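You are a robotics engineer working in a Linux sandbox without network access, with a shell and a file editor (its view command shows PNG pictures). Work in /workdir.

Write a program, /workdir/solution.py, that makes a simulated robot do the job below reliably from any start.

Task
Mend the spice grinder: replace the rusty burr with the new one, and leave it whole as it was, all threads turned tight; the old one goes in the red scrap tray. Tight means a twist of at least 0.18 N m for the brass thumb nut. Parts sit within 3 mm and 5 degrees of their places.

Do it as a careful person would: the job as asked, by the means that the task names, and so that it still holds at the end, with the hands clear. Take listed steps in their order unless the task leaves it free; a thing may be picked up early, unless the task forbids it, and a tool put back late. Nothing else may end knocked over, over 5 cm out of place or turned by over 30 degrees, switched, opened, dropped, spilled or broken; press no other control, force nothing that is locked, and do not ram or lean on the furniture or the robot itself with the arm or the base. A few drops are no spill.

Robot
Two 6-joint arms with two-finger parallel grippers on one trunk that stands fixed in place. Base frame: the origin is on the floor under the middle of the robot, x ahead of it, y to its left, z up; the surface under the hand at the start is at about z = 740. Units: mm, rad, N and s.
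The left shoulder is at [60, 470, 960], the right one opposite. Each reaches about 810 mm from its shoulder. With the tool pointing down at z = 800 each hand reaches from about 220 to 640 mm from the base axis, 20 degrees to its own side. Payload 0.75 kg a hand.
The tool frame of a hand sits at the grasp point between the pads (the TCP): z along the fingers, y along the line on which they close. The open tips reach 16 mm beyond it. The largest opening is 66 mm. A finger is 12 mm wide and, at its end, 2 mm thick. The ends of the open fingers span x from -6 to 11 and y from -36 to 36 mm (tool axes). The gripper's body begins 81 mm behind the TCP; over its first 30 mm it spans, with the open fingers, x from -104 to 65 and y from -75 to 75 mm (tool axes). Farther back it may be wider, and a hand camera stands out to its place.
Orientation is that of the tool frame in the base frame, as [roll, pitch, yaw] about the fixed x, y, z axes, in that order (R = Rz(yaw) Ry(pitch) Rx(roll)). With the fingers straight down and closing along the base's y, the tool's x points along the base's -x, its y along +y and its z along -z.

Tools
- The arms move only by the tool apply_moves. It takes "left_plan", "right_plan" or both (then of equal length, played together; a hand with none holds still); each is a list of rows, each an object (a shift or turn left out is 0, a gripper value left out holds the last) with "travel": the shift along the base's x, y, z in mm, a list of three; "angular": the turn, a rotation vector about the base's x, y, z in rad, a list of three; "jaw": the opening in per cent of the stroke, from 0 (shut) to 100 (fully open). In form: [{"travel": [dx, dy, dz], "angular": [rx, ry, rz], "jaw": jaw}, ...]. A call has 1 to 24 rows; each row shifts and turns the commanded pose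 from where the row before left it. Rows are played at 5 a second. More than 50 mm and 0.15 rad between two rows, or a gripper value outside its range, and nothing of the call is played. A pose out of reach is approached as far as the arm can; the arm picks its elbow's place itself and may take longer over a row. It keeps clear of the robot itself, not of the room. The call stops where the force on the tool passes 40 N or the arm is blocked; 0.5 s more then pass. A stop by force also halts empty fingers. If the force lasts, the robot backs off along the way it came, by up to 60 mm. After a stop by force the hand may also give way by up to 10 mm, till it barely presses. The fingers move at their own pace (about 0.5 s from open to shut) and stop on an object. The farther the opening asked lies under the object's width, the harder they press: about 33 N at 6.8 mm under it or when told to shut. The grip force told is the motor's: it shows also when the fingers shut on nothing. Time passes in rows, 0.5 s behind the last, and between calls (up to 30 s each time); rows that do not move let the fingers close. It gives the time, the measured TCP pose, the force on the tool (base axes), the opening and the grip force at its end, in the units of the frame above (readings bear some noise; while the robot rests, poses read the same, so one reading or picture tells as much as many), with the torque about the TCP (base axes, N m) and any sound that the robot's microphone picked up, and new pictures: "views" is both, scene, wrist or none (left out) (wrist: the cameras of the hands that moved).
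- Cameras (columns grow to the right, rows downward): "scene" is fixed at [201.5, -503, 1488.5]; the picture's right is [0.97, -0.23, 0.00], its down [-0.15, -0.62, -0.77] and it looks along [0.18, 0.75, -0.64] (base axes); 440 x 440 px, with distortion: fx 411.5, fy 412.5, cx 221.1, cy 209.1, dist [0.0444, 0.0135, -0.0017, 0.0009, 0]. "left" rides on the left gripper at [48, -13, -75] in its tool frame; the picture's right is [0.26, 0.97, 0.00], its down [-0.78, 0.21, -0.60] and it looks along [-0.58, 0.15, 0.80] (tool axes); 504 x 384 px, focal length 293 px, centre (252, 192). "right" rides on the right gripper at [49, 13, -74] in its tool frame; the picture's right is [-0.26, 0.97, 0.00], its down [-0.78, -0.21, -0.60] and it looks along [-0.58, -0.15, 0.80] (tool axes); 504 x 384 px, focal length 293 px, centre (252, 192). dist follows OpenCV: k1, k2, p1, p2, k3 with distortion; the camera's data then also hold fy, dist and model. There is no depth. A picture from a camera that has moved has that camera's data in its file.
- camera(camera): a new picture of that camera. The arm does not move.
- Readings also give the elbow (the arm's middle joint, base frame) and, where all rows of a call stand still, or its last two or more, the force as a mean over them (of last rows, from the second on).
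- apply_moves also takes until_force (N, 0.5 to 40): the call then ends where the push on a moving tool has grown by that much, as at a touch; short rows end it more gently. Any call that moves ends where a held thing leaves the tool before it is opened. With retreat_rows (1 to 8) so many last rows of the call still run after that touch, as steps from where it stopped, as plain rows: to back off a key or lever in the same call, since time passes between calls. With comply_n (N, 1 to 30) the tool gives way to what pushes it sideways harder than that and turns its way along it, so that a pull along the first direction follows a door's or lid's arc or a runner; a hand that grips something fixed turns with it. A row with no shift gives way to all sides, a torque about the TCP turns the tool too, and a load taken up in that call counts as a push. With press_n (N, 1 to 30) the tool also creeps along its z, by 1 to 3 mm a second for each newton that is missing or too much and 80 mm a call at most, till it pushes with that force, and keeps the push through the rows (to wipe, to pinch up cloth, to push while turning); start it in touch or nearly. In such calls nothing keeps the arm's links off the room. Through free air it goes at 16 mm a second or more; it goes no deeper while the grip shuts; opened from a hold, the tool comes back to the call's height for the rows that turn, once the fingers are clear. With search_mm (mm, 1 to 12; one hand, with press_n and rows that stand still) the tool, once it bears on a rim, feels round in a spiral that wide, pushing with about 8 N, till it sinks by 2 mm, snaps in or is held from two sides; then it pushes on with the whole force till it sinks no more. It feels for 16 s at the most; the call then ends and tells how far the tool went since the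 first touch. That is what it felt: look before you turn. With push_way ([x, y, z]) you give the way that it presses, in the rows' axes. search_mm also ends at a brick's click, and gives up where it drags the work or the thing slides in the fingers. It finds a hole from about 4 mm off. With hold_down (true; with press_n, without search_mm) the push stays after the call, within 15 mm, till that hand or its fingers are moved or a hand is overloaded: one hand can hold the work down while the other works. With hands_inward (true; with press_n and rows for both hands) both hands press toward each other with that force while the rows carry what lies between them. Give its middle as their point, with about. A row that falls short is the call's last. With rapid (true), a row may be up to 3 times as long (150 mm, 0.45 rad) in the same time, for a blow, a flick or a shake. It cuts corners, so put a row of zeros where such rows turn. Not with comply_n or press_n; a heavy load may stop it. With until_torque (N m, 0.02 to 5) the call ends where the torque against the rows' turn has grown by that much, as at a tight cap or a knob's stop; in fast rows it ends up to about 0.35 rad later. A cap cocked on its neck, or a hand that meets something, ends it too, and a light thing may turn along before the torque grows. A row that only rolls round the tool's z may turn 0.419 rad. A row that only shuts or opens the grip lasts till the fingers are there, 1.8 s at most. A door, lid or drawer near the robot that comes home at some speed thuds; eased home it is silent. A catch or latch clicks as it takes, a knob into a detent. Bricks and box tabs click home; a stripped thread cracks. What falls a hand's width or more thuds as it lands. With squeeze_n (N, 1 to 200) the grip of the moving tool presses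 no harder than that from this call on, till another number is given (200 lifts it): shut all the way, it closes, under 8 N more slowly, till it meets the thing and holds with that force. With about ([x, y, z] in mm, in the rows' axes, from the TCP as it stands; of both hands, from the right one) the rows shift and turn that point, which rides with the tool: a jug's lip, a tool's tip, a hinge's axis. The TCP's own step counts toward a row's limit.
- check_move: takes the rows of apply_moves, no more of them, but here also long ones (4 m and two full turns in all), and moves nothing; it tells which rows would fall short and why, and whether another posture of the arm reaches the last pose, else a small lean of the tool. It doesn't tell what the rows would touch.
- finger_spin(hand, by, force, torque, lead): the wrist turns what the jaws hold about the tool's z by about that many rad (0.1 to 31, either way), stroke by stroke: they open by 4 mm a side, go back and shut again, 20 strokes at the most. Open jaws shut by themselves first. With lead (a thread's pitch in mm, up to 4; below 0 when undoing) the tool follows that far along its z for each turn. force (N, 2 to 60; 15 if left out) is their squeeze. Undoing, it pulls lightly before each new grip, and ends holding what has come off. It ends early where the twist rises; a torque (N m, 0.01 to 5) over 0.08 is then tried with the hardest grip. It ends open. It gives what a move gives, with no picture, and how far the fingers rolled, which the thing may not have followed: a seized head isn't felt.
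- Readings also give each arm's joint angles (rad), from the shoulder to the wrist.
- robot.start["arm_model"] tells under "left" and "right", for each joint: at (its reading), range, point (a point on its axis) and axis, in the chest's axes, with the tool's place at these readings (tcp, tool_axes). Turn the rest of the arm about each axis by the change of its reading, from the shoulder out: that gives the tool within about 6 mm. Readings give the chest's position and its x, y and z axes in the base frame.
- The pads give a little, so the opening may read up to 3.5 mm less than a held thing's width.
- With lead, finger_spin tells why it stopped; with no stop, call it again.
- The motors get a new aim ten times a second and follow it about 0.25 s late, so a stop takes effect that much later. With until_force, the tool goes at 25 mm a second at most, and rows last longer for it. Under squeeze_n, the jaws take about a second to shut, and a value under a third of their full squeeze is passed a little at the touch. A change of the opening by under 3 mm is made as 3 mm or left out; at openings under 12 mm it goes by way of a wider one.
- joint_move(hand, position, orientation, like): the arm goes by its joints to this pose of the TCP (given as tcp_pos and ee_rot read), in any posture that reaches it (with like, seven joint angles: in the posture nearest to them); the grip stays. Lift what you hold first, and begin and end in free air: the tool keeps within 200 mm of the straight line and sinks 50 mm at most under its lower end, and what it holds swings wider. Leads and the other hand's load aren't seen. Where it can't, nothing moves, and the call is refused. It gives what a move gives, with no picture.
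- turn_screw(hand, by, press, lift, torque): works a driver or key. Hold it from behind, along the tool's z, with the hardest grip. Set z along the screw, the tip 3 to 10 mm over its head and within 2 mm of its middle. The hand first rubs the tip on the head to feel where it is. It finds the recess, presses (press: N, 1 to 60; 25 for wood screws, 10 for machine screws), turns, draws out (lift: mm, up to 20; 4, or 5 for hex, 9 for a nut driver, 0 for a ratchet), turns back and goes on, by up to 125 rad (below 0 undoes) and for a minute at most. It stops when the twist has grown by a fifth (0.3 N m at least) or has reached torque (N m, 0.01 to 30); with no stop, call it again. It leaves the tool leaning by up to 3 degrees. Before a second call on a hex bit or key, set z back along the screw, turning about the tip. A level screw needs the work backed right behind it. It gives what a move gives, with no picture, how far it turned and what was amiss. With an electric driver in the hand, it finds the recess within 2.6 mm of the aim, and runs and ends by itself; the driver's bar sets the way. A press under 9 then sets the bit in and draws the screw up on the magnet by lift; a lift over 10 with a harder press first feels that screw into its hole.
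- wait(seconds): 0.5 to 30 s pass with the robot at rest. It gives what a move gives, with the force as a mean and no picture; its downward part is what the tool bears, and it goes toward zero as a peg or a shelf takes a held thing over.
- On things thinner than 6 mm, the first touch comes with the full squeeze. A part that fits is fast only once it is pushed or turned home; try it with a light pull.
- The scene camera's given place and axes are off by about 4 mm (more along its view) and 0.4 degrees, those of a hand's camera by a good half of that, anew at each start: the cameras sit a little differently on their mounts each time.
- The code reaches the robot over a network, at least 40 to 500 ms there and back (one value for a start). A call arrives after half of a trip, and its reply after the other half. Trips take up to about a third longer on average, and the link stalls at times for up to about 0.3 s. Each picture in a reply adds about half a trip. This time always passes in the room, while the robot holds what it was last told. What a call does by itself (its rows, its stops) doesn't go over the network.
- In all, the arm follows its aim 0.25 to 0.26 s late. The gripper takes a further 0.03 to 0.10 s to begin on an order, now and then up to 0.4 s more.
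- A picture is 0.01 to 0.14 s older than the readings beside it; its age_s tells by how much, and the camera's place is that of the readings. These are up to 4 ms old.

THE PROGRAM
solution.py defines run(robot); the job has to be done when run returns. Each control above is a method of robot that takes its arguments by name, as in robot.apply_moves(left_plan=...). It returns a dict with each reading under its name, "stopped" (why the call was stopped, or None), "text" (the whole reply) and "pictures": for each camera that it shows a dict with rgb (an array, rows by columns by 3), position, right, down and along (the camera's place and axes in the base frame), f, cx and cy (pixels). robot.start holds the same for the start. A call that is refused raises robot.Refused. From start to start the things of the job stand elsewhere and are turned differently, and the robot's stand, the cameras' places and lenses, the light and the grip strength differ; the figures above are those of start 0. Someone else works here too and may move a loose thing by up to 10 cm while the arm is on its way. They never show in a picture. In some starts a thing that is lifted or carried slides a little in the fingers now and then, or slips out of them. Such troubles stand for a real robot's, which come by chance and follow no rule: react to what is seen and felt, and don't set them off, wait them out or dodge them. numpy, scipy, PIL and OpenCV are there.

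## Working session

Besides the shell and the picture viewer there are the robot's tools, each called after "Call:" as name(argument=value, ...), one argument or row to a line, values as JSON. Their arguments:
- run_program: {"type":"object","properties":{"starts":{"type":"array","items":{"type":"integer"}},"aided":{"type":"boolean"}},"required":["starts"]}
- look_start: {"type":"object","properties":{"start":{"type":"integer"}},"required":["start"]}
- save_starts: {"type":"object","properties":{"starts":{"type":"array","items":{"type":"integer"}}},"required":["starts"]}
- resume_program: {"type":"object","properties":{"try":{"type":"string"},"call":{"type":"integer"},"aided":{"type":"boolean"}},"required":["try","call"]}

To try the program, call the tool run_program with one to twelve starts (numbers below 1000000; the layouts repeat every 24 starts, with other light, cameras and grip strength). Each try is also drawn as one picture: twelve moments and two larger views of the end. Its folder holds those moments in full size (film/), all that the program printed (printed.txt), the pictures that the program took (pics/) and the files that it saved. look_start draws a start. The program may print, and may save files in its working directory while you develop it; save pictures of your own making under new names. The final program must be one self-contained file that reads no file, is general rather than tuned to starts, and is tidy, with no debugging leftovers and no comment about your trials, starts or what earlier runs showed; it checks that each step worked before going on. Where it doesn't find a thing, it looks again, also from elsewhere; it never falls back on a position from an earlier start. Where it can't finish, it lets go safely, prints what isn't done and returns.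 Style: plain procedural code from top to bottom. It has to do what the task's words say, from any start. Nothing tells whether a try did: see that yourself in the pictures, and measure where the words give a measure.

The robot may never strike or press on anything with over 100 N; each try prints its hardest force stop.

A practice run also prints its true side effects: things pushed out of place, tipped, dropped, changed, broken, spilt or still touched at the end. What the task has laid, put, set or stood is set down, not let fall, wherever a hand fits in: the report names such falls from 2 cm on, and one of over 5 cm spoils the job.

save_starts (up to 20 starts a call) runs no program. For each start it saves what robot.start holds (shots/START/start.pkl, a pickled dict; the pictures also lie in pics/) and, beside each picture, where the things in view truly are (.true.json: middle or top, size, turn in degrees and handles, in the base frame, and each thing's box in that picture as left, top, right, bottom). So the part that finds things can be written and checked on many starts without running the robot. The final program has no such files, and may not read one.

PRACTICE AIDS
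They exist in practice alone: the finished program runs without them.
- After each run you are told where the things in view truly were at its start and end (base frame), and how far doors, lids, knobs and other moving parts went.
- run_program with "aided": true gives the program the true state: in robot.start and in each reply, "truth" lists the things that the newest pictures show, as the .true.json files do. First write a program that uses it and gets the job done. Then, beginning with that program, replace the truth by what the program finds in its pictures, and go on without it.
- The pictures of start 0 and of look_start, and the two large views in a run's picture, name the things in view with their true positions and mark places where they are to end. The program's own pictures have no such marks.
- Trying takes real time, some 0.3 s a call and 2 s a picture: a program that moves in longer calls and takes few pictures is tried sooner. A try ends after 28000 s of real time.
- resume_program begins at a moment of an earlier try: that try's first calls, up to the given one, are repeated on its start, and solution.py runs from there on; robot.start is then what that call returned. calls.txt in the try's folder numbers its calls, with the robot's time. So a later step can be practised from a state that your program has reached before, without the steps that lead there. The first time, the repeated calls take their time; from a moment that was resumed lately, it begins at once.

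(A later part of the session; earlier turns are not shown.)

```bash
cd /workdir/src; cat c_arm.py d_see.py e_plan.py
```

```text
# ---------------------------------------------------------------- the arms

def make_arm(robot, name):
    start, model = robot.start, robot.start["arm_model"][name]
    chest, end = np.eye(4), np.eye(4)
    chest[:3, :3], chest[:3, 3] = np.transpose(start["chest axes"]), start["chest position"]
    end[:3, :3] = Rotation.from_matrix(np.transpose(model["tool_axes"])).as_matrix()
    end[:3, 3] = model["tcp"]
    axes = np.array(model["axis"])[JOINTS] @ chest[:3, :3].T
    arm = SimpleNamespace(
        robot=robot, name=name, side=1 if name == "left" else -1,
        at=np.array(model["at"])[JOINTS], limits=np.array(model["range"])[JOINTS],
        axes=axes / norm(axes, axis=1)[:, None], end=chest @ end,
        points=carry(chest, np.array(model["point"])[JOINTS]),
        offsets=np.zeros(6), mount=np.zeros(6), slack=np.zeros(6), held=None, grip=None)
    take_readings(arm, start)
    picture, camera = start["pictures"][name], np.eye(4)
    camera[:3, :3] = Rotation.from_matrix(
        np.column_stack([picture["right"], picture["down"], picture["along"]])).as_matrix()
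    camera[:3, 3] = picture["position"]
    arm.camera = inv(arm.read) @ camera
    reset_aim(arm)
    return arm


def reset_aim(arm):
    """Command the pose that is read, so that the commanded pose is known from here on."""
    arm.aim, arm.slack = arm.read, np.zeros(6)
    take_readings(arm, arm.robot.joint_move(
        hand=arm.name, position=arm.aim[:3, 3].tolist(), like=arm.posture,
        orientation=Rotation.from_matrix(arm.aim[:3, :3]).as_euler("xyz").tolist()))


def take_readings(arm, reply):
    key = arm.name + "_"
    turn = Rotation.from_euler("xyz", reply[key + "ee_rot"]).as_rotvec()
    arm.read = frame(reply[key + "tcp_pos"], turn)
    arm.posture = list(reply[key + "joint angles"])
    arm.angles = np.array(arm.posture)[JOINTS]
    arm.force, arm.moment = np.array(reply[key + "wrist_force"]), np.array(reply[key + "moment"])
    arm.width, arm.stopped = reply[key + "width"], reply.get("stopped")
    if arm.held:
        arm.held.pose = tool(arm) @ arm.grip


def forward(arm, angles, joints=6):
    """The tool's pose at these joint angles."""
    pose = np.eye(4)
    for j in range(joints):
        pose = pose @ turned_about(arm.points[j], arm.axes[j] * (angles[j] - arm.at[j]))
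    return pose @ arm.end


def tool(arm, moment=None):
    """Where the tool truly is, or was in a picture: the readings with the joints' offsets."""
    moment = moment or arm
    return forward(arm, moment.angles + arm.offsets) @ inv(forward(arm, moment.angles)) @ moment.read


def stretch(arm, pose):
    return norm(carry(pose, (0, 0, -WRIST)) - arm.points[1])


def solve(arm, pose):
    """Joint angles for a tool pose, with the elbow up and the wrist bent down."""
    shoulder, elbow = arm.points[1], arm.points[2]
    upper, fore = elbow - shoulder, carry(arm.end, (0, 0, -WRIST)) - elbow
    bend = (stretch(arm, pose) ** 2 - upper @ upper - fore @ fore) / (2 * norm(upper) * norm(fore))
    bent = angle_about(arm.axes[2], upper, fore)
    angles = arm.at.copy()
    angles[2] += np.sign(bent) * np.arccos(np.clip(bend, -1, 1)) - bent
    for j, column in ((0, None), (1, None), (3, 2), (4, 2), (5, 0)):
        now = forward(arm, angles)
        axis = (forward(arm, angles, j) @ inv(arm.end))[:3, :3] @ arm.axes[j]
        start, goal = (carry(p, (0, 0, -WRIST)) - shoulder if column is None else p[:3, column]
                       for p in (now, pose))
        angles[j] += angle_about(axis, start, goal)
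    return (angles + np.pi) % (2 * np.pi) - np.pi


def reachable(arm, pose):
    if not 230 < stretch(arm, pose) <= REACH:
        return False
    angles = solve(arm, pose) - arm.offsets
    inside = (arm.limits[:, 0] + 0.12 < angles) & (angles < arm.limits[:, 1] - 0.12)
    return inside.all() and abs(angles[3]) < 1.5 and angles[4] > 0.3


def bearing(arm, point):
    return np.arctan2(point[1] - arm.points[1][1], point[0] - arm.points[1][0])


def within_reach(arm, pose):
    """The pose, leaned toward the shoulder about the held part's foot as far as reach demands."""
    pivot = (pose @ arm.grip if arm.held else pose)[:3, 3]
    way = bearing(arm, pivot)
    lean = turned_about(pivot, 0.005 * np.array([np.sin(way), -np.cos(way), 0]))
    for _ in range(120):
        if stretch(arm, pose) <= REACH + 2:
            break
        pose = lean @ pose
    return pose


def lag_of(arm):
    """How far gravity and friction keep each joint from its aim."""
    return solve(arm, arm.aim) - solve(arm, arm.read)


def play(arm, aims, jaw=None, **options):
    """Lead the commanded pose through the aims, a row each, and note where it is left."""
    for first in range(0, len(aims), 24):
        path, lag = [arm.aim] + aims[first:first + 24], lag_of(arm)
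        rows = [{"travel": step[:3].round(4).tolist(), "angular": step[3:].round(6).tolist(),
                 **({} if jaw is None else {"jaw": jaw})} for step in map(gap, path, path[1:])]
        take_readings(arm, arm.robot.apply_moves(**{arm.name + "_plan": rows}, **options))
        arm.aim = path[-1]
        if arm.stopped or "press_n" in options:
            arm.aim, arm.slack = forward(arm, solve(arm, arm.read) + lag), np.zeros(6)
        if arm.held and (arm.width < arm.held.lie.width - 8
                         or "left the tool" in (arm.stopped or "")):
            part, arm.held, part.place = arm.held, None, "lost"
            raise Trouble(f"the {part.name} slipped out of the fingers")
        if arm.stopped:
            break


def set_jaw(arm, width):
    play(arm, [arm.aim] * 2, min(100.0, 100 * width / STROKE))


def ease(arm):
    """Take back the push with which the hand bears down."""
    for _ in range(4):
        if arm.force[2] < 2.5:
            break
        play(arm, between(arm.aim, raised(arm.aim, 1.2 * arm.force[2]), 2))


def course(arm, start, goal, step):
    """Joint angles along a straight line, the tool turning the way its joints allow."""
    first, last = solve(arm, start), solve(arm, goal)
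    turn = max(abs(last - first).max(), norm(gap(start, goal)[3:]))
    count = int(max(2, np.ceil(norm(goal[:3, 3] - start[:3, 3]) / step), np.ceil(turn / 0.1)))
    angles = []
    for share in np.arange(1, count + 1) / count:
        pose = forward(arm, first + share * (last - first))
        pose[:3, 3] = start[:3, 3] + share * (goal[:3, 3] - start[:3, 3])
        angles.append(solve(arm, within_reach(arm, pose)))
    return angles


def move(arm, *goals, step=40, **options):
    """Go through poses, aiming each joint ahead by part of what friction holds it back."""
    start, sag, aims = tool(arm), lag_of(arm) - arm.slack, [arm.aim]
    before = solve(arm, start)
    for goal in goals:
        goal = within_reach(arm, goal)
        for angles in course(arm, start, goal, step):
            ahead = 0.7 * FRICTION * np.sign(angles - before)
            arm.slack = arm.slack + 0.4 * (abs(angles - before) > 1e-3) * (ahead - arm.slack)
            aims += between(aims[-1], forward(arm, angles - arm.offsets + sag + arm.slack))
            before = angles
        start = goal
    play(arm, aims[1:], **options)


def between(start, goal, least=1):
    """Poses from one to another, no farther apart than a row may go."""
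    step = gap(start, goal)
    count = max(least, int(max(norm(step[:3]) / 49, norm(step[3:]) / 0.145)) + 1)
    return [shifted(start, step * row / count) for row in range(1, count + 1)]


def nudge(arm, step, **options):
    """A small shift and turn, with part of the friction taken up in joints that reverse."""
    now, lag, slack = tool(arm), lag_of(arm), arm.slack
    wanted = solve(arm, shifted(now, step)) - solve(arm, now)
    turning = abs(wanted) > np.array([1, 1, 1, 2, 1, 3]) * 0.7e-3
    ahead = wanted + 0.3 * turning * (FRICTION * np.sign(wanted) - slack)
    play(arm, between(arm.aim, forward(arm, solve(arm, arm.aim) + ahead), 3), **options)
    arm.slack = np.clip(slack + lag_of(arm) - lag, -FRICTION, FRICTION)


def settle(arm, goal, tolerance=0.8, tries=5):
    """Bring the tool onto a pose, minding its height less than the rest and pressing on nothing."""
    goal = within_reach(arm, goal)
    for _ in range(tries):
        if arm.force[2] > 5:
            ease(arm)
            goal = raised(goal, max(0, tool(arm)[2, 3] + 1 - goal[2, 3]))
        error = gap(tool(arm), goal)
        if norm(error * (1, 1, 0.4, 50, 50, 25)) < tolerance:
            break
        if norm(error[:3]) > 6 or norm(error[3:]) > 0.05:
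            move(arm, goal, step=10)
        else:
            nudge(arm, 0.7 * error)


# ---------------------------------------------------------------- pictures

def look(arm):
    picture = arm.robot.camera(camera=arm.name)["pictures"][arm.name]
    return view_of(arm, picture)


def view_of(arm, picture):
    view = SimpleNamespace(arm=arm, angles=arm.angles, read=arm.read, width=arm.width,
                           rgb=np.array(picture["rgb"], np.float32)[..., :3], focal=picture["f"],
                           centre=np.array([picture["cx"], picture["cy"]]) - 0.5)
    view.size = np.array(view.rgb.shape[1::-1])
    place_camera(view)
    return view


def camera_on(arm):
    return frame(arm.mount[:3], arm.mount[3:]) @ arm.camera


def place_camera(view):
    """Set the camera's pose, and mask what the fingers hide, by the arm's present calibration."""
    view.eye = camera_on(view.arm)
    covered = np.zeros(view.rgb.shape[:2], np.uint8)
    for side, sections in product((-1, 1), FINGER_COVERS):
        corners = pixels(view, finger_corners(view.width, side, sections))
        cv2.fillConvexPoly(covered, cv2.convexHull(corners.round().astype(np.int32)), 1)
    view.mask = cv2.dilate(covered, np.ones((9, 9))) > 0
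    view.eye = tool(view.arm, view) @ view.eye


def pixels(view, points):
    local = carry(inv(view.eye), points)
    return view.focal * local[..., :2] / np.maximum(local[..., 2:], 1e-3) + view.centre


def rays(view, spots):
    flat = (np.asarray(spots, float) - view.centre) / view.focal
    return np.concatenate([flat, np.ones(flat.shape[:-1] + (1,))], -1)


def on_level(view, spot, height):
    """The point at a given height that a pixel shows."""
    way = view.eye[:3, :3] @ rays(view, spot)
    return view.eye[:3, 3] + way * (height - view.eye[2, 3]) / min(way[2], -0.05)


def in_sight(view, spots):
    """Which pixels lie in the picture and are not hidden by the fingers."""
    inside = ((spots > 4) & (spots < view.size - 5)).all(-1)
    column, row = np.where(inside[..., None], spots, 0).round().astype(int).T
    return inside & ~view.mask[row, column].T


def find_edges(view, scene, others, reach):
    """Look across each visible edge of a scene's model for the step in colour it should make."""
    points, beside = outline(view.eye, scene)
    spots = pixels(view, points)
    along = pixels(view, beside) - spots
    along /= norm(along, axis=1)[:, None] + 1e-12
    across = along[:, ::-1] * (-1, 1)
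    depth = carry(inv(view.eye), points)[:, 2]
    keep = np.flatnonzero(in_sight(view, spots))

    offsets = np.array([-2, -0.25, 0.25, 2])[:, None, None]
    probes = rays(view, spots[keep] + offsets * across[keep]).reshape(-1, 3)
    met, paint = (a.reshape(4, -1) for a in cast(view.eye, scene + others, probes))
    step = COLOURS[paint[2]] - COLOURS[paint[1]]
    plain = np.flatnonzero((norm(step, axis=1) > 40) & (abs(met[1:3].min(0) - depth[keep]) < 7)
                           & (paint[0] == paint[1]) & (paint[2] == paint[3]))
    plain = plain[np.unique(spots[keep[plain]] // 3, axis=0, return_index=True)[1]]
    if len(plain) < 8:
        return None
    keep, step = keep[plain], step[plain]
    points, spots, along, across = points[keep], spots[keep], along[keep], across[keep]

    shifts = np.arange(-reach - 2, reach + 2.1, 0.5)
    profile = 0
    for aside in (-1, 0, 1):
        grid = (spots + aside * along)[:, None] + shifts[:, None] * across[:, None]
        colours = cv2.remap(view.rgb, grid.astype(np.float32), None, cv2.INTER_LINEAR,
                            borderMode=cv2.BORDER_REPLICATE)
        profile = profile + (colours * step[:, None]).sum(2) / (3 * norm(step, axis=1)[:, None])
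    slope = 2 * gaussian_filter1d(profile, 1.4, axis=1, order=1, mode="nearest")
    before, middle, after, shifts = slope[:, :-2], slope[:, 1:-1], slope[:, 2:], shifts[1:-1]
    peaks = (middle >= before) & (middle > after) & (abs(shifts) <= reach)
    merit = np.where(peaks, middle * np.exp(-0.5 * (shifts / reach) ** 2), 0)
    best = np.arange(len(merit)), merit.argmax(1)
    curve = np.minimum(before - 2 * middle + after, -1e-6)
    shift = (shifts + 0.25 * (before - after) / curve)[best]
    shift += 0.3 * np.sign(step.sum(1))         # blur moves an edge toward its darker side
    found = (merit[best] > 0) & (middle[best] > np.maximum(3, 0.06 * norm(step, axis=1)))
    if found.sum() < 8:
        return None
    return SimpleNamespace(points=points[found], across=across[found], sought=len(found),
                           spots=(spots + shift[:, None] * across)[found])


def misses(view, edges, motion):
    """By how many pixels the model's edges, moved so, miss those found in the picture."""
    return ((pixels(view, carry(motion, edges.points)) - edges.spots) * edges.across).sum(1)


def fit(view, scene, others, pivot, spread, reaches=(8, 5, 3, 2)):
    """The motion that lays a scene on the picture, and the share of its edges that then agree.

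    The spread bounds the shift along, and the turn about, the axes of the pivot's frame.
    """
    def motion(values):
        return pivot @ frame(values[:3], values[3:]) @ inv(pivot)

    values = np.zeros(6)
    zoom = np.clip(0.6 * view.focal / carry(inv(view.eye), pivot[:3, 3])[2], 1, 2)
    for reach in zoom * np.array(reaches):
        edges = find_edges(view, moved(scene, motion(values)), others, reach)
        if not edges:
            return np.eye(4), 0.0
        edges.points = carry(inv(motion(values)), edges.points)
        values = refine(lambda v: misses(view, edges, motion(v)), values, np.array(spread, float),
                        reach / 4, 70 / len(edges.points))
    agreeing = abs(misses(view, edges, motion(values))) < 1.2 * zoom
    return motion(values), agreeing.sum() / edges.sought


def match(view, scene, middle, span):
    """Slide a drawing of a scene over the picture by up to span pixels.

    Gives the level shift of its middle that fits best, and the correlation there.
    """
    spots = pixels(view, outline(view.eye, scene)[0])
    low = np.maximum(spots.min(0) - 10, -span)
    high = np.minimum(spots.max(0) + 10, view.size + span)
    if (high - low < 10).any():
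        return np.eye(4), 0.0
    grain = int((high - low).max() // 80) + 1
    low, high, span = (low // grain).astype(int), (high // grain).astype(int), int(span / grain) + 1
    grid = np.stack(np.meshgrid(*map(np.arange, low, high)), -1)
    depth, paint = cast(view.eye, scene, rays(view, (grid.reshape(-1, 2) + 0.5) * grain - 0.5))
    drawing = cv2.GaussianBlur(COLOURS[paint].reshape(*grid.shape[:2], 3), (3, 3), 0)
    zone = np.isfinite(depth).reshape(grid.shape[:2]).astype(np.float32)
    zone = cv2.dilate(zone, np.ones((7, 7)))[..., None] * np.ones(3, np.float32)

    width, height = view.size // grain
    both = np.dstack([view.rgb, ~view.mask])[:height * grain, :width * grain].astype(np.float32)
    both = cv2.resize(both, (width, height), interpolation=cv2.INTER_AREA)
    both = np.pad(both, ((3 * span,) * 2, (3 * span,) * 2, (0, 0)))
    both = both[low[1] + 2 * span:high[1] + 4 * span, low[0] + 2 * span:high[0] + 4 * span]
    seen = both[..., 3:] * np.ones(3, np.float32)
    picture, drawing = both[..., :3] - COLOURS[0] * 0.7, drawing - COLOURS[0] * 0.7

    def total(image, kernel):
        return cv2.matchTemplate(image * seen, kernel * zone, cv2.TM_CCORR).astype(float)

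    count = total(1, 1) + 1
    ours, theirs = total(picture, 1), total(1, drawing)
    spreads = (total(picture ** 2, 1) - ours ** 2 / count) * (total(1, drawing ** 2) - theirs ** 2 / count)
    score = (total(picture, drawing) - ours * theirs / count) / np.sqrt(np.maximum(spreads, 1e6))
    score *= np.clip(count / count.max(), 0, 1) ** 0.3
    best = np.unravel_index(score.argmax(), score.shape)
    spot = pixels(view, middle) + grain * (np.array(best[::-1]) - span)
    return frame(on_level(view, spot, middle[2]) - middle), score[best]


# ---------------------------------------------------------------- keeping clear of things

def obstacles(job, but=()):
    """Boxes round the things that stand about, as (pose, low, high)."""
    boxes = [(item.pose, item.low, item.high) for item in job.things
             if item.pose is not None and item.place not in ("hand", "lost")
             and item.name not in but]
    if job.base.pose is not None and "shaft" not in but:
        boxes.append((job.base.pose, (-6, -6, 100), (6, 6, STUD_TOP)))
    return boxes


def distance(points, boxes):
    """How far each point lies from the nearest box."""
    far = np.full(len(points), 1e3)
    for pose, low, high in boxes:
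        local = carry(inv(pose), points)
        far = np.minimum(far, norm(local - np.clip(local, low, high), axis=1))
    return far


def room_at(job, points):
    """How far the points lie inside the part of the table that is known to be free."""
    index = np.round((points[:, :2] - GRID[0, 0, :2]) / 5).astype(int)
    return job.room[tuple(np.clip(index, 0, np.array(job.room.shape) - 1).T)]


def clearance(job, arm, pose, width, but=()):
    """The least gap round the fingers, the gripper and the forearm, taken as balls.

    Whatever stands beyond the free part of the table is taken to rise steeply from its edge.
    """
    balls = [(x, side * (width / 2 + y), z, radius) for x, y, z, radius
             in ((3, 1, 12, 5), (2, 4, -2, 9), (0, 9, -20, 14), (0, 17, -45, 20)) for side in (-1, 1)]
    balls += [(x, y, -96, 17) for x in np.linspace(-89, 50, 7) for y in np.linspace(-60, 60, 6)]
    balls = np.array(balls + [(*arm.camera[:3, 3], 24), (0, 0, -140, 50), (0, 0, -WRIST, 50)])
    points = carry(pose, balls[:, :3])
    elbow = carry(forward(arm, solve(arm, pose), 2) @ inv(arm.end), arm.points[2])
    points = np.vstack([points, np.linspace(points[-1], elbow, 8)])
    height = points[:, 2] - TABLE
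    beyond = np.where((points[:, 0] > 400) & (height < 300),
                      0.9 * room_at(job, points) + 0.45 * height, np.inf)
    height[:4] = np.inf             # the fingertips may go down to the table
    gaps = np.minimum.reduce([distance(points, obstacles(job, but)), height, beyond])
    return (gaps - np.r_[balls[:, 3], [35] * 8]).min()


def travel(job, arm, goal):
    """Go up no higher than need be, across, and down to the goal."""
    start, boxes = tool(arm), obstacles(job)
    for height in max(start[2, 3], goal[2, 3]) + np.arange(0, 400, 20):
        ends = [raised(pose, height - pose[2, 3]) for pose in (start, goal)]
        poses = [forward(arm, angles) for angles in course(arm, *ends, 25)][:-1]
        gaps = [clearance(job, arm, pose, arm.width) for pose in poses]
        if arm.held:
            bulk = list(product(*np.linspace(arm.held.low, arm.held.high, 5).T))
            gaps += [distance(carry(pose @ arm.grip, bulk), boxes).min() - 5 for pose in poses]
        if min(gaps) > 12 or height > TABLE + 340:
            break
    stops = [end for end, pose in zip(ends, (start, goal)) if end[2, 3] > pose[2, 3] + 5]
    move(arm, *stops, goal)
    if arm.stopped:
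        raise Trouble(f"the {arm.name} arm was stopped on its way")


def outlook(arm, swing=0.0, radius=300.0):
    """A high pose from which the hand's camera overlooks a sector of the table."""
    way = -arm.side * swing
    place = arm.points[1][:2] + radius * np.array([np.cos(way), np.sin(way)])
    return pointing_down((*place, TABLE + 480 - 0.3 * radius), way, -0.17 * (radius < 400))


def use(job, arm):
    """Clear the other arm out of the way of this one."""
    for other in job.arms:
        if other is not arm and apart(tool(other), outlook(other)) > 40:
            travel(job, other, outlook(other))


def viewpoint(job, arm, point, near, swing=0.0, roll=0.0, pitch=0.0):
    """A pose from which the camera sees a point, as near and as steep as reach allows."""
    for away, more in product((near, near + 70, near + 140, near + 220), (0, 0.2, 0.4, 0.6, 0.8)):
        pose = pointing_down(point, bearing(arm, point) + swing, max(pitch, more))
        pose = pose @ frame(turn=(0, 0, roll)) @ frame((0.17 * away, 0, -away))
        if reachable(arm, pose) and clearance(job, arm, pose, STROKE) > 30:
            return pose
    return None
```

```bash
cd /workdir/src; cat f_find.py g_hand.py
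```

```text
# ---------------------------------------------------------------- finding things

def middle_of(item):
    return carry(item.pose, (item.low + item.high) / 2 + (0, 0, 70 * (item.name == "grinder")))


def group_of(job, item):
    return grinder(job) if item is job.base else [item]


def shift_group(group, motion):
    for item in group:
        item.pose = motion @ item.pose


def rest_of(job, group):
    names = [item.name for item in group]
    return scene_of(item for item in job.things if item.name not in names and item.place != "lost")


def rest(job, item, lie, level):
    """Take a thing to lie so on the table, at the place and yaw of the pose level."""
    pose, item.lie = upright((*level[:2, 3], TABLE), yaw_of(level)) @ lie.pose, lie
    if item.pose is None:
        for part in group_of(job, item):
            part.pose = raised(np.eye(4), 0 if part is item else part.seat)
    shift_group(group_of(job, item), pose @ inv(item.pose))


def level_of(item):
    return item.pose @ inv(item.lie.pose)


def best_match(job, view, item, lie, middle, span):
    """Try a thing lying so about a point at all its turns; give the best score and its level."""
    rest(job, item, lie, frame(turn=(0, 0, yaw_of(level_of(item)))))
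    rest(job, item, lie, frame(middle - middle_of(item)) @ level_of(item))
    scene, middle, count = scene_of(group_of(job, item)), middle_of(item), 24 // lie.folds
    tries = []
    for yaw in (np.arange(count) - count // 2) * np.pi / 12:
        turn = turned_about(middle, (0, 0, yaw))
        shift, score = match(view, moved(scene, turn), middle, span)
        tries.append((score, shift @ turn @ level_of(item)))
    return max(tries, key=lambda one: one[0])


def fit_lying(job, view, item, turn):
    """Fit a thing on the table to a picture; give the share of its edges that agree."""
    group = group_of(job, item)
    level = (1, 0.005, 0.005) if job.main else (20, 0.06, 0.06)
    motion, share = fit(view, scene_of(group), rest_of(job, group), frame(middle_of(item)),
                        (10, 10, *level, turn))
    shift_group(group, motion)
    return share


def locate(job, view, item, wide=False):
    """Correct the pose of a thing on the table from a picture; tell whether it was seen."""
    known, middle, tries = (item.lie, level_of(item)), middle_of(item), []
    if not wide:
        rest(job, item, *known)
        share = fit_lying(job, view, item, 0.02 if item is job.base else 0.2)
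        if share > item.sure + 0.1:
            return True
        tries.append((share + 0.05, item.lie, level_of(item)))
    for lie in item.lies or [item.lie]:
        score, level = best_match(job, view, item, lie, middle, 120)
        rest(job, item, lie, level)
        tries.append((fit_lying(job, view, item, 0.2), lie, level_of(item)))
    share, *best = max(tries, key=lambda one: one[0])
    rest(job, item, *(best if share > item.sure else known))
    return share > item.sure


def tints(view):
    """Masks of a picture by kind of colour, judged against the table's own colour."""
    smooth = cv2.GaussianBlur(view.rgb, (3, 3), 0) + 4
    red, green, blue = cv2.split(smooth)
    yellow = (green > 1.25 * blue) & (green > 0.7 * red) & (green < 1.1 * red) & (green > 70)
    usual = np.median(smooth[yellow], axis=0) if yellow.sum() > 500 else COLOURS[0]
    red, green, blue = cv2.split((smooth / usual).astype(np.float32))
    warmth, blueness = red / green, 2 * blue / (red + green)
    grey = (usual[0] + usual[1]) / (2 * usual[2])
    masks = {
        "table": (abs(warmth - 1) < 0.17) & (abs(green - 1) < 0.42) & (blueness > 0.65)
        & (blueness < 0.45 + 0.55 * grey),
        "red": warmth > 2.4, "copper": warmth > 1.45, "iron": (green < 0.5) & (warmth < 1.3),
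        "brass": (blueness < 0.65) & (warmth < 1.6),
        "steel": (blueness > 0.3 + 0.7 * grey) & (green > 0.4),
    }
    return {name: mask & ~view.mask for name, mask in masks.items()}


def map_room(job, views):
    """Note the table's spots that are bare or under known things, and how deep in them each lies."""
    for view in views:
        spots = pixels(view, GRID).astype(np.float32)
        job.bare |= cv2.remap(tints(view)["table"].astype(np.uint8), spots, None, cv2.INTER_NEAREST)
    job.bare |= (distance(GRID.reshape(-1, 3), obstacles(job)) < 25).reshape(job.bare.shape)
    bare = np.pad(cv2.morphologyEx(job.bare, cv2.MORPH_CLOSE, np.ones((5, 5))), 1)
    inside, outside = (cv2.distanceTransform(mask, cv2.DIST_L2, 5) for mask in (bare, 1 - bare))
    job.room = 5 * (inside - outside)[1:-1, 1:-1]


def silhouettes(view, scene):
    """The part of a picture that a scene takes up."""
    covered = np.zeros(view.mask.shape, np.uint8)
    for solids, pose in scene:
        for solid in solids:
            points = outline(view.eye, [([solid], pose)])[0]
            if carry(inv(view.eye), points)[:, 2].min() > 20:
                corners = pixels(view, points).round().astype(np.int32)
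                cv2.fillConvexPoly(covered, cv2.convexHull(corners), 1)
    return cv2.dilate(covered, np.ones((7, 7))) > 0


def sightings(job, views, item):
    """Where and how the pictures may show a thing to lie, the likeliest first."""
    size, found = (item.high - item.low)[:2].prod() ** 0.5, []
    if item.pose is None:
        rest(job, item, item.lie, np.eye(4))
    known = item.lie, level_of(item)
    rest(job, item, *known)
    height = middle_of(item)[2]
    for view in views:
        masks, taken = tints(view), silhouettes(view, rest_of(job, group_of(job, item)))
        blobs = (masks[item.tint] & ~taken).astype(np.uint8)
        blobs = cv2.morphologyEx(blobs, cv2.MORPH_OPEN, np.ones((2, 2)))
        blobs = cv2.morphologyEx(blobs, cv2.MORPH_CLOSE, np.ones((5, 5)))
        _, _, shapes, centres = cv2.connectedComponentsWithStats(blobs)
        for (left, top, width, tall, area), centre in zip(shapes[1:], centres[1:]):
            place = on_level(view, centre, height)
            across = size * view.focal / carry(inv(view.eye), place)[2]
            around = masks["table"][max(top - 8, 0):top + tall + 8, max(left - 8, 0):left + width + 8]
            if (0.04 < area / across ** 2 < 2 and 180 < place[0] < 760 and abs(place[1]) < 750
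                    and around.sum() > 2 * (width + tall)):
                for lie in item.lies or [item.lie]:
                    score, level = best_match(job, view, item, lie, place, 0.3 * across + 4)
                    found.append((score, lie, level))
    rest(job, item, *known)
    best = []
    for score, lie, level in sorted(found, key=lambda one: -one[0]):
        if score > 0.3 and all(apart(level, other) > 40 for _, other in best):
            best.append((lie, level))
    return best


def survey(job, round_):
    """Overlook the table with both hands, from other places in each round."""
    views = []
    for arm in job.arms:
        use(job, arm)
        radius = (300, 440, 370)[round_ % 3]
        for swing in ((1.05, 0.52, 0), (1.15, 0.8, 0.45, 0.05), (1.25, 0.9, 0.3, -0.3))[round_ % 3]:
            travel(job, arm, outlook(arm, swing, radius))
            views.append(steady_look(arm))
    return views


def steady_look(arm):
    play(arm, [arm.aim])
    return look(arm)


def nearest_arm(job, point):
    return min(job.arms, key=lambda arm: norm(np.asarray(point)[:2] - arm.points[1][:2]))


def look_at(job, arm, point, near, swings=(0, 0.6, -0.6), roll=0.0):
    """A picture of a point from the first of some sides that can be reached, if any can."""
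    for swing in swings:
        pose = viewpoint(job, arm, point, near, swing, roll)
        if pose is not None:
            use(job, arm)
            travel(job, arm, pose)
            return steady_look(arm)
    return None


def inspect(job, item):
    """Look at a thing from near by; tell whether it is there."""
    middle = middle_of(item)
    view = look_at(job, nearest_arm(job, middle), middle, 60 + norm(item.high) * 0.9)
    return view is not None and locate(job, view, item, wide=True)


def search(job, item, views=()):
    """Find a thing: in the given pictures, round the place where it was, or anywhere."""
    if item.pose is not None:
        last = np.r_[middle_of(item)[:2], TABLE]
        views = [look_at(job, nearest_arm(job, last), last, 280, roll=roll) for roll in (0, 1.4, -1.4)]
        views = [view for view in views if view]
        if item is job.base and views and locate(job, views[0], item, wide=True) and inspect(job, item):
            return
    for round_ in range(4):
        for lie, level in sightings(job, views, item)[:3]:
            rest(job, item, lie, level)
            if inspect(job, item):
                return
        if round_ < 3:
            views = survey(job, round_ + 1)
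    raise DeadEnd(f"the {item.name} was not found")


# ---------------------------------------------------------------- gauging the arms

def gauge_camera(arm, views):
    """Find where the camera sits from the outline of the open fingers."""
    view = SimpleNamespace(**vars(views[0]))
    view.rgb = np.sort([one.rgb for one in views], axis=0)[-1]
    view.eye, view.mask = arm.camera, np.zeros_like(view.mask)
    fingers = [block("black", finger_corners(view.width, side, FINGER)) for side in (-1, 1)]
    shift = np.zeros(3)
    for reach in (18, 10, 5, 3):
        edges = find_edges(view, [(fingers, frame(shift))], [], reach)
        if edges:
            edges.points = edges.points - shift
            plain = edges.points[:, 2] > np.where(edges.points[:, 0] > 3, -20, -40)
            shift = refine(lambda v: misses(view, edges, frame(v))[plain], shift, np.full(3, 3.0),
                           reach / 6, 1.0)
    arm.mount[:3] = arm.seen_mount = -shift


def gauge_arms(job, views):
    """Fit the joints' offsets, the cameras' mounts and the grinder's pose to views of it."""
    def apply(values):
        for arm, own in zip(job.arms, values[3:].reshape(2, 12)):
            arm.offsets, arm.mount = own[:6], own[6:] + np.r_[arm.seen_mount, 0, 0, 0]
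        for view in views:
            view.eye = tool(view.arm, view) @ camera_on(view.arm)
        return anchor @ upright((*values[:2], 0), values[2])

    def all_misses(values):
        pose = apply(values)
        return np.concatenate([misses(view, view.edges, pose) for view in views])

    anchor = upright((*job.base.pose[:2, 3], TABLE), yaw_of(job.base.pose))
    values = np.concatenate([np.zeros(3)] + [np.r_[arm.offsets, arm.mount - np.r_[arm.seen_mount, 0, 0, 0]]
                                             for arm in job.arms])
    spread = np.r_[50, 50, 0.5, ([0.02, 0.008, 0.008, 0.04, 0.03, 0.05] + [0.5] * 3 + [0.004] * 3) * 2]
    for scale in (20, 3, 1):
        values = refine(all_misses, values, spread, scale, 0.05)
    shift_group(grinder(job), apply(values) @ inv(job.base.pose))
    return np.median(abs(all_misses(values)))


def circle_grinder(job, main):
    """Pictures of the grinder from several sides, with both hands."""
    views = []
    for arm in sorted(job.arms, key=lambda one: one is main):
        use(job, arm)
        sides = [(0, -1.4, 0), (0.7, 0, 0.5), (0, 0, 0), (-0.7, 0, 0.5), (0, 1.4, 0)]
        if arm is main:
            sides = [(0, -2.3, 0), (0.8, 0, 0.6), (0, 0, 0), (-0.8, 0, 0.6), (0, 1.2, 0), (0, 2.3, 0)]
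        for swing, roll, pitch in sides:
            pose = viewpoint(job, arm, middle_of(job.base), 150, swing, roll, pitch)
            if pose is not None:
                travel(job, arm, pose)
                views.append(steady_look(arm))
    return views


def trace_grinder(job, view):
    """Note the grinder's edges in a picture; tell how well each of its quarter turns matches."""
    place_camera(view)
    scene, middle = scene_of(grinder(job)), middle_of(job.base)
    shift = match(view, scene, middle, 70)[0]
    motion, share = fit(view, moved(scene, shift), [], frame(carry(shift, middle)),
                        (30, 30, 30, 0.1, 0.1, 0.2), (12, 8, 5, 3, 2))
    scene, pose = moved(scene, motion @ shift), motion @ shift @ job.base.pose
    view.edges = find_edges(view, scene, [], 2) if share > 0.35 else None
    if not view.edges:
        return np.zeros(4)
    view.edges.points = carry(inv(pose), view.edges.points)
    return np.array([match(view, moved(scene, pose @ quarter @ inv(pose)),
                           carry(pose, (0, 0, 120)), 2)[1] for quarter in QUARTERS])


def calibrate(job):
    """Gauge the arms on the grinder, and make sure which way its crank points."""
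    main = nearest_arm(job, job.base.pose[:3, 3])
    views = circle_grinder(job, main)
    for _ in range(2):
        votes, traced, miss = 0, [], np.inf
        for view in views[::-1]:
            votes = votes + trace_grinder(job, view)
            if view.edges:
                traced.append(view)
                miss = gauge_arms(job, traced)
        pose = job.base.pose
        shift_group(grinder(job), pose @ QUARTERS[votes.argmax()] @ inv(pose))
        if votes.argmax() == 0:
            break
    counts = [sum(view.arm is arm for view in traced) for arm in job.arms]
    if miss > 1.5 or min(counts) < 1 or sum(counts) < 6:
        raise Trouble("the arms could not be gauged on the grinder")
    job.main = main
    job.base.lie.folds = 4      # without its crank, only the nearest quarter turn is to be sought


def get_bearings(job):
    views = survey(job, 0)
    for arm in job.arms:
        gauge_camera(arm, [view for view in views if view.arm is arm])
    for view in views:
        place_camera(view)
    search(job, job.base, views)
    calibrate(job)
    for view in views:
        place_camera(view)
    for item in (job.new, job.tray):
        search(job, item, views)
    map_room(job, views)


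# ---------------------------------------------------------------- choosing grips and places

def places_for(job, part, where):
    """The poses that a part may take on the grinder or in the tray."""
    if where == "tray":
        return [job.tray.pose @ upright((0, 0, TRAY_FLOOR), yaw) for yaw in np.arange(12) * np.pi / 6]
    count = 1 if part is job.hopper else min(part.folds, 12)
    return [job.base.pose @ upright((0, 0, part.seat), yaw)
            for yaw in np.arange(count) * 2 * np.pi / count]


def lean_of(hand):
    return np.arccos(min(1.0, -hand[2, 2]))


def strain(job, arm, part, grip, pose, where):
    """How awkward it is to hold a part so at a place; infinite where it cannot be done."""
    hand = pose @ inv(grip)
    steepest = 1 if where != "grinder" else 0.05 if part is job.nut else 0.4
    if lean_of(hand) > steepest or not reachable(arm, hand):
        return np.inf
    near = {"table": [], "tray": [job.tray.name],
            "grinder": ["shaft"] + [item.name for item in grinder(job)[1:]]}[where]
    room = clearance(job, arm, hand, part.lie.width + 20, near + [part.name])
    top = raised(hand, STUD_TOP - part.seat - part.bore if where == "grinder" else 30)
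    return (2 * lean_of(hand) + 0.3 * abs(solve(arm, hand)[5]) + max(0, stretch(arm, top) - 570) / 25
            + max(0, 12 - room) / 5 if room > 1 else np.inf)


def best_place(job, arm, part, grip, where):
    """The least awkward pose on the grinder or in the tray, with its strain."""
    if where == "grinder" and arm is not job.main:
        return np.inf, None
    return min(((strain(job, arm, part, grip, pose, where), pose)
                for pose in places_for(job, part, where)), key=lambda one: one[0])


def grips_for(part, lie):
    """Poses that a part lying so may have in the tool, each with a cost for how far from upright."""
    grips, standing = [], lie is part.lies[0]
    for pitch, yaw in product(np.arange(6) * 0.15 if standing else PITCHES, lie.yaws):
        hand = pointing_down(carry(lie.pose, lie.handle), yaw, pitch) @ frame(-np.array(lie.pad))
        lowest = carry(hand, finger_corners(lie.width, 1, [FINGER_TIP]))[:, 2].min()
        grip = inv(drawn_back(hand, max(0, 2 - lowest) / np.cos(pitch))) @ lie.pose
        grips.append((0 if standing else 10 * max(lean_of(inv(grip)), 0.7), grip))
    return grips


def choose_grip(job, part, where):
    """The arm and the grip best suited to take a part where it is to go, or to stand it up."""
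    options = [(cost + strain(job, arm, part, grip, part.pose, part.place), arm, grip)
               for arm in ([job.main] if part.place == "grinder" else job.arms)
               for cost, grip in grips_for(part, part.lie)]
    best, choice = np.inf, None
    for cost, arm, grip in sorted(options, key=lambda one: one[0]):
        if cost < best and where != "table":
            cost += min(best_place(job, arm, part, grip, where)[0], 6)
        if cost < best:
            best, choice = cost, (arm, grip)
    if choice is None:
        raise DeadEnd(f"the {part.name} is out of reach")
    return choice


def cost_to_lay(job, arm, pose):
    """How awkward it is to let the held part go in a pose, and to stand it up from there."""
    part, tilt = arm.held, tilt_of(pose)
    cost = strain(job, arm, part, arm.grip, pose, "table")
    if tilt < 0.75 or cost == np.inf:
        return cost + 6 * tilt
    side = part.lies[1]
    lying = upright((*pose[:2, 3], TABLE), np.arctan2(pose[1, 2], pose[0, 2])) @ side.pose
    return cost + 60 * (tilt - 1.6) ** 2 + min(more + strain(job, arm, part, grip, lying, "table")
                                               for more, grip in grips_for(part, side))


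def parking_place(job, arm, taker):
    """A free place on the table for the held part, handy for the arm that is to take it next."""
    part, spots = arm.held, GRID[::3, ::3].reshape(-1, 3)
    own = np.arctan2(-arm.grip[0, 2], -arm.grip[2, 2])      # the tool's pitch, were the part upright
    standing = part.lie is part.lies[0]
    turns = [pointing_down((0, 0, 0), swing, pitch) @ arm.grip for swing in np.arange(8) * np.pi / 4
             for pitch in ([own] if standing else PITCHES)]
    turns = [resting(part, frame(-turn[:3, 3]) @ turn) for turn in turns]
    free = np.minimum(room_at(job, spots), distance(spots, obstacles(job))) - part.high[0]
    away = norm(spots[:, :2] - taker.points[1][:2], axis=1)
    toil = (abs(away - (420 if standing else 370)) + 0.2 * norm(spots - part.pose[:3, 3], axis=1)
            + 3 * np.maximum(0, (70 if standing else 150) - free))
    for index in np.argsort(toil):
        if free[index] > 20 and norm(spots[index, :2] - arm.points[1][:2]) < 720:
            poses = [upright(spots[index], bearing(arm, spots[index])) @ turn for turn in turns]
            costs = [cost_to_lay(job, arm, pose) for pose in poses]
            if min(costs) < (3.5 if standing else 40):
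                return poses[np.argmin(costs)]
    raise DeadEnd(f"there is no free place for the {part.name}")


# ---------------------------------------------------------------- taking and putting down

def close_on(arm, part):
    set_jaw(arm, 0)
    if abs(arm.width - part.lie.width) > 3.5:
        set_jaw(arm, part.lie.width + 20)
        raise Trouble(f"the fingers missed the {part.name}")
    arm.grip = inv(tool(arm)) @ part.pose
    arm.grip[1, 3] -= carry(arm.grip, part.lie.handle)[1]
    arm.held, part.place = part, "hand"
    part.pose = tool(arm) @ arm.grip


def let_go(arm, place):
    ease(arm)
    part = arm.held
    arm.held, part.place = None, place
    set_jaw(arm, part.lie.width + 20)


def reach_for(job, part, where):
    """Bring the open fingers round a part, looking at it on the way; give the arm."""
    whole = job.base if part.place == "grinder" else part
    for _ in range(5):
        arm, grip = choose_grip(job, part, where)
        use(job, arm)
        set_jaw(arm, part.lie.width + 26)
        expected, lie = part.pose, part.lie
        travel(job, arm, drawn_back(part.pose @ inv(grip), 56))
        reset_aim(arm)
        if not locate(job, steady_look(arm), whole):
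            search(job, whole)
            continue
        change = gap(expected, part.pose)
        if norm(change[:3]) > 8 or norm(change[3:]) > 0.3:
            continue
        move(arm, drawn_back(part.pose @ inv(grip), 25), step=12)
        settle(arm, drawn_back(part.pose @ inv(grip), 25), 2.5)
        move(arm, drawn_back(part.pose @ inv(grip), 2), step=6, until_force=12)
        seen = not arm.stopped and locate(job, steady_look(arm), whole) and part.lie is lie
        if seen and apart(tool(arm), part.pose @ inv(grip)) < 8:
            settle(arm, part.pose @ inv(grip), 1.1)
            if apart(tool(arm), part.pose @ inv(grip)) < 4:
                return arm
        move(arm, drawn_back(tool(arm), 50), step=12)
    raise Trouble(f"the fingers did not get round the {part.name}")


def lower(arm, pose):
    """Lower the held part onto a pose till it bears; tell how far above the pose that is."""
    above = arm.held.pose[2, 3] - pose[2, 3]
    for _ in range(8):
        move(arm, raised(pose, min(-5, above - 6)) @ inv(arm.grip), step=3, until_force=6)
        before, above = above, arm.held.pose[2, 3] - pose[2, 3]
        pushing = arm.stopped or arm.force[2] > 1.5
        if above < -12 or pushing and (above < 2 or above > before - 1):
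            break
    return above


def set_down(job, arm, pose, place):
    """Put the held part down; one that does not stand upright has to be looked at again."""
    part = arm.held
    travel(job, arm, raised(pose, 40) @ inv(arm.grip))
    if lower(arm, pose) > 14:
        move(arm, raised(tool(arm), 40), step=10)
        raise Trouble(f"something is in the way of the {part.name}")
    let_go(arm, place if tilt_of(pose) < 0.1 else "lost")
    part.lie = part.lies[0]
    part.pose = upright((*part.pose[:2, 3], pose[2, 3]), yaw_of(part.pose))
    move(arm, drawn_back(tool(arm), 50), step=12)


def seen_in_tray(job, view, part):
    locate(job, view, job.tray)
    motion, share = fit(view, scene_of([part]), scene_of([job.tray]), part.pose, (5, 5, 1, 0.01, 0.01, 0.3))
    part.pose = motion @ part.pose
    return share > 0.3 and (abs(carry(inv(job.tray.pose), part.pose[:3, 3])[:2]) < (45, 30)).all()


def put_in_tray(job, arm):
    """Stand the held part in the tray, if this arm can do that."""
    part = arm.held
    for _ in range(3):
        cost, pose = best_place(job, arm, part, arm.grip, "tray")
        if cost == np.inf:
            return
        expected = job.tray.pose
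        travel(job, arm, raised(pose, 110) @ inv(arm.grip))
        if not locate(job, steady_look(arm), job.tray):
            search(job, job.tray)
        elif apart(expected, job.tray.pose) < 10:
            set_down(job, arm, job.tray.pose @ inv(expected) @ pose, "tray")
            if not seen_in_tray(job, steady_look(arm), part):
                part.place = "lost"
            return
```

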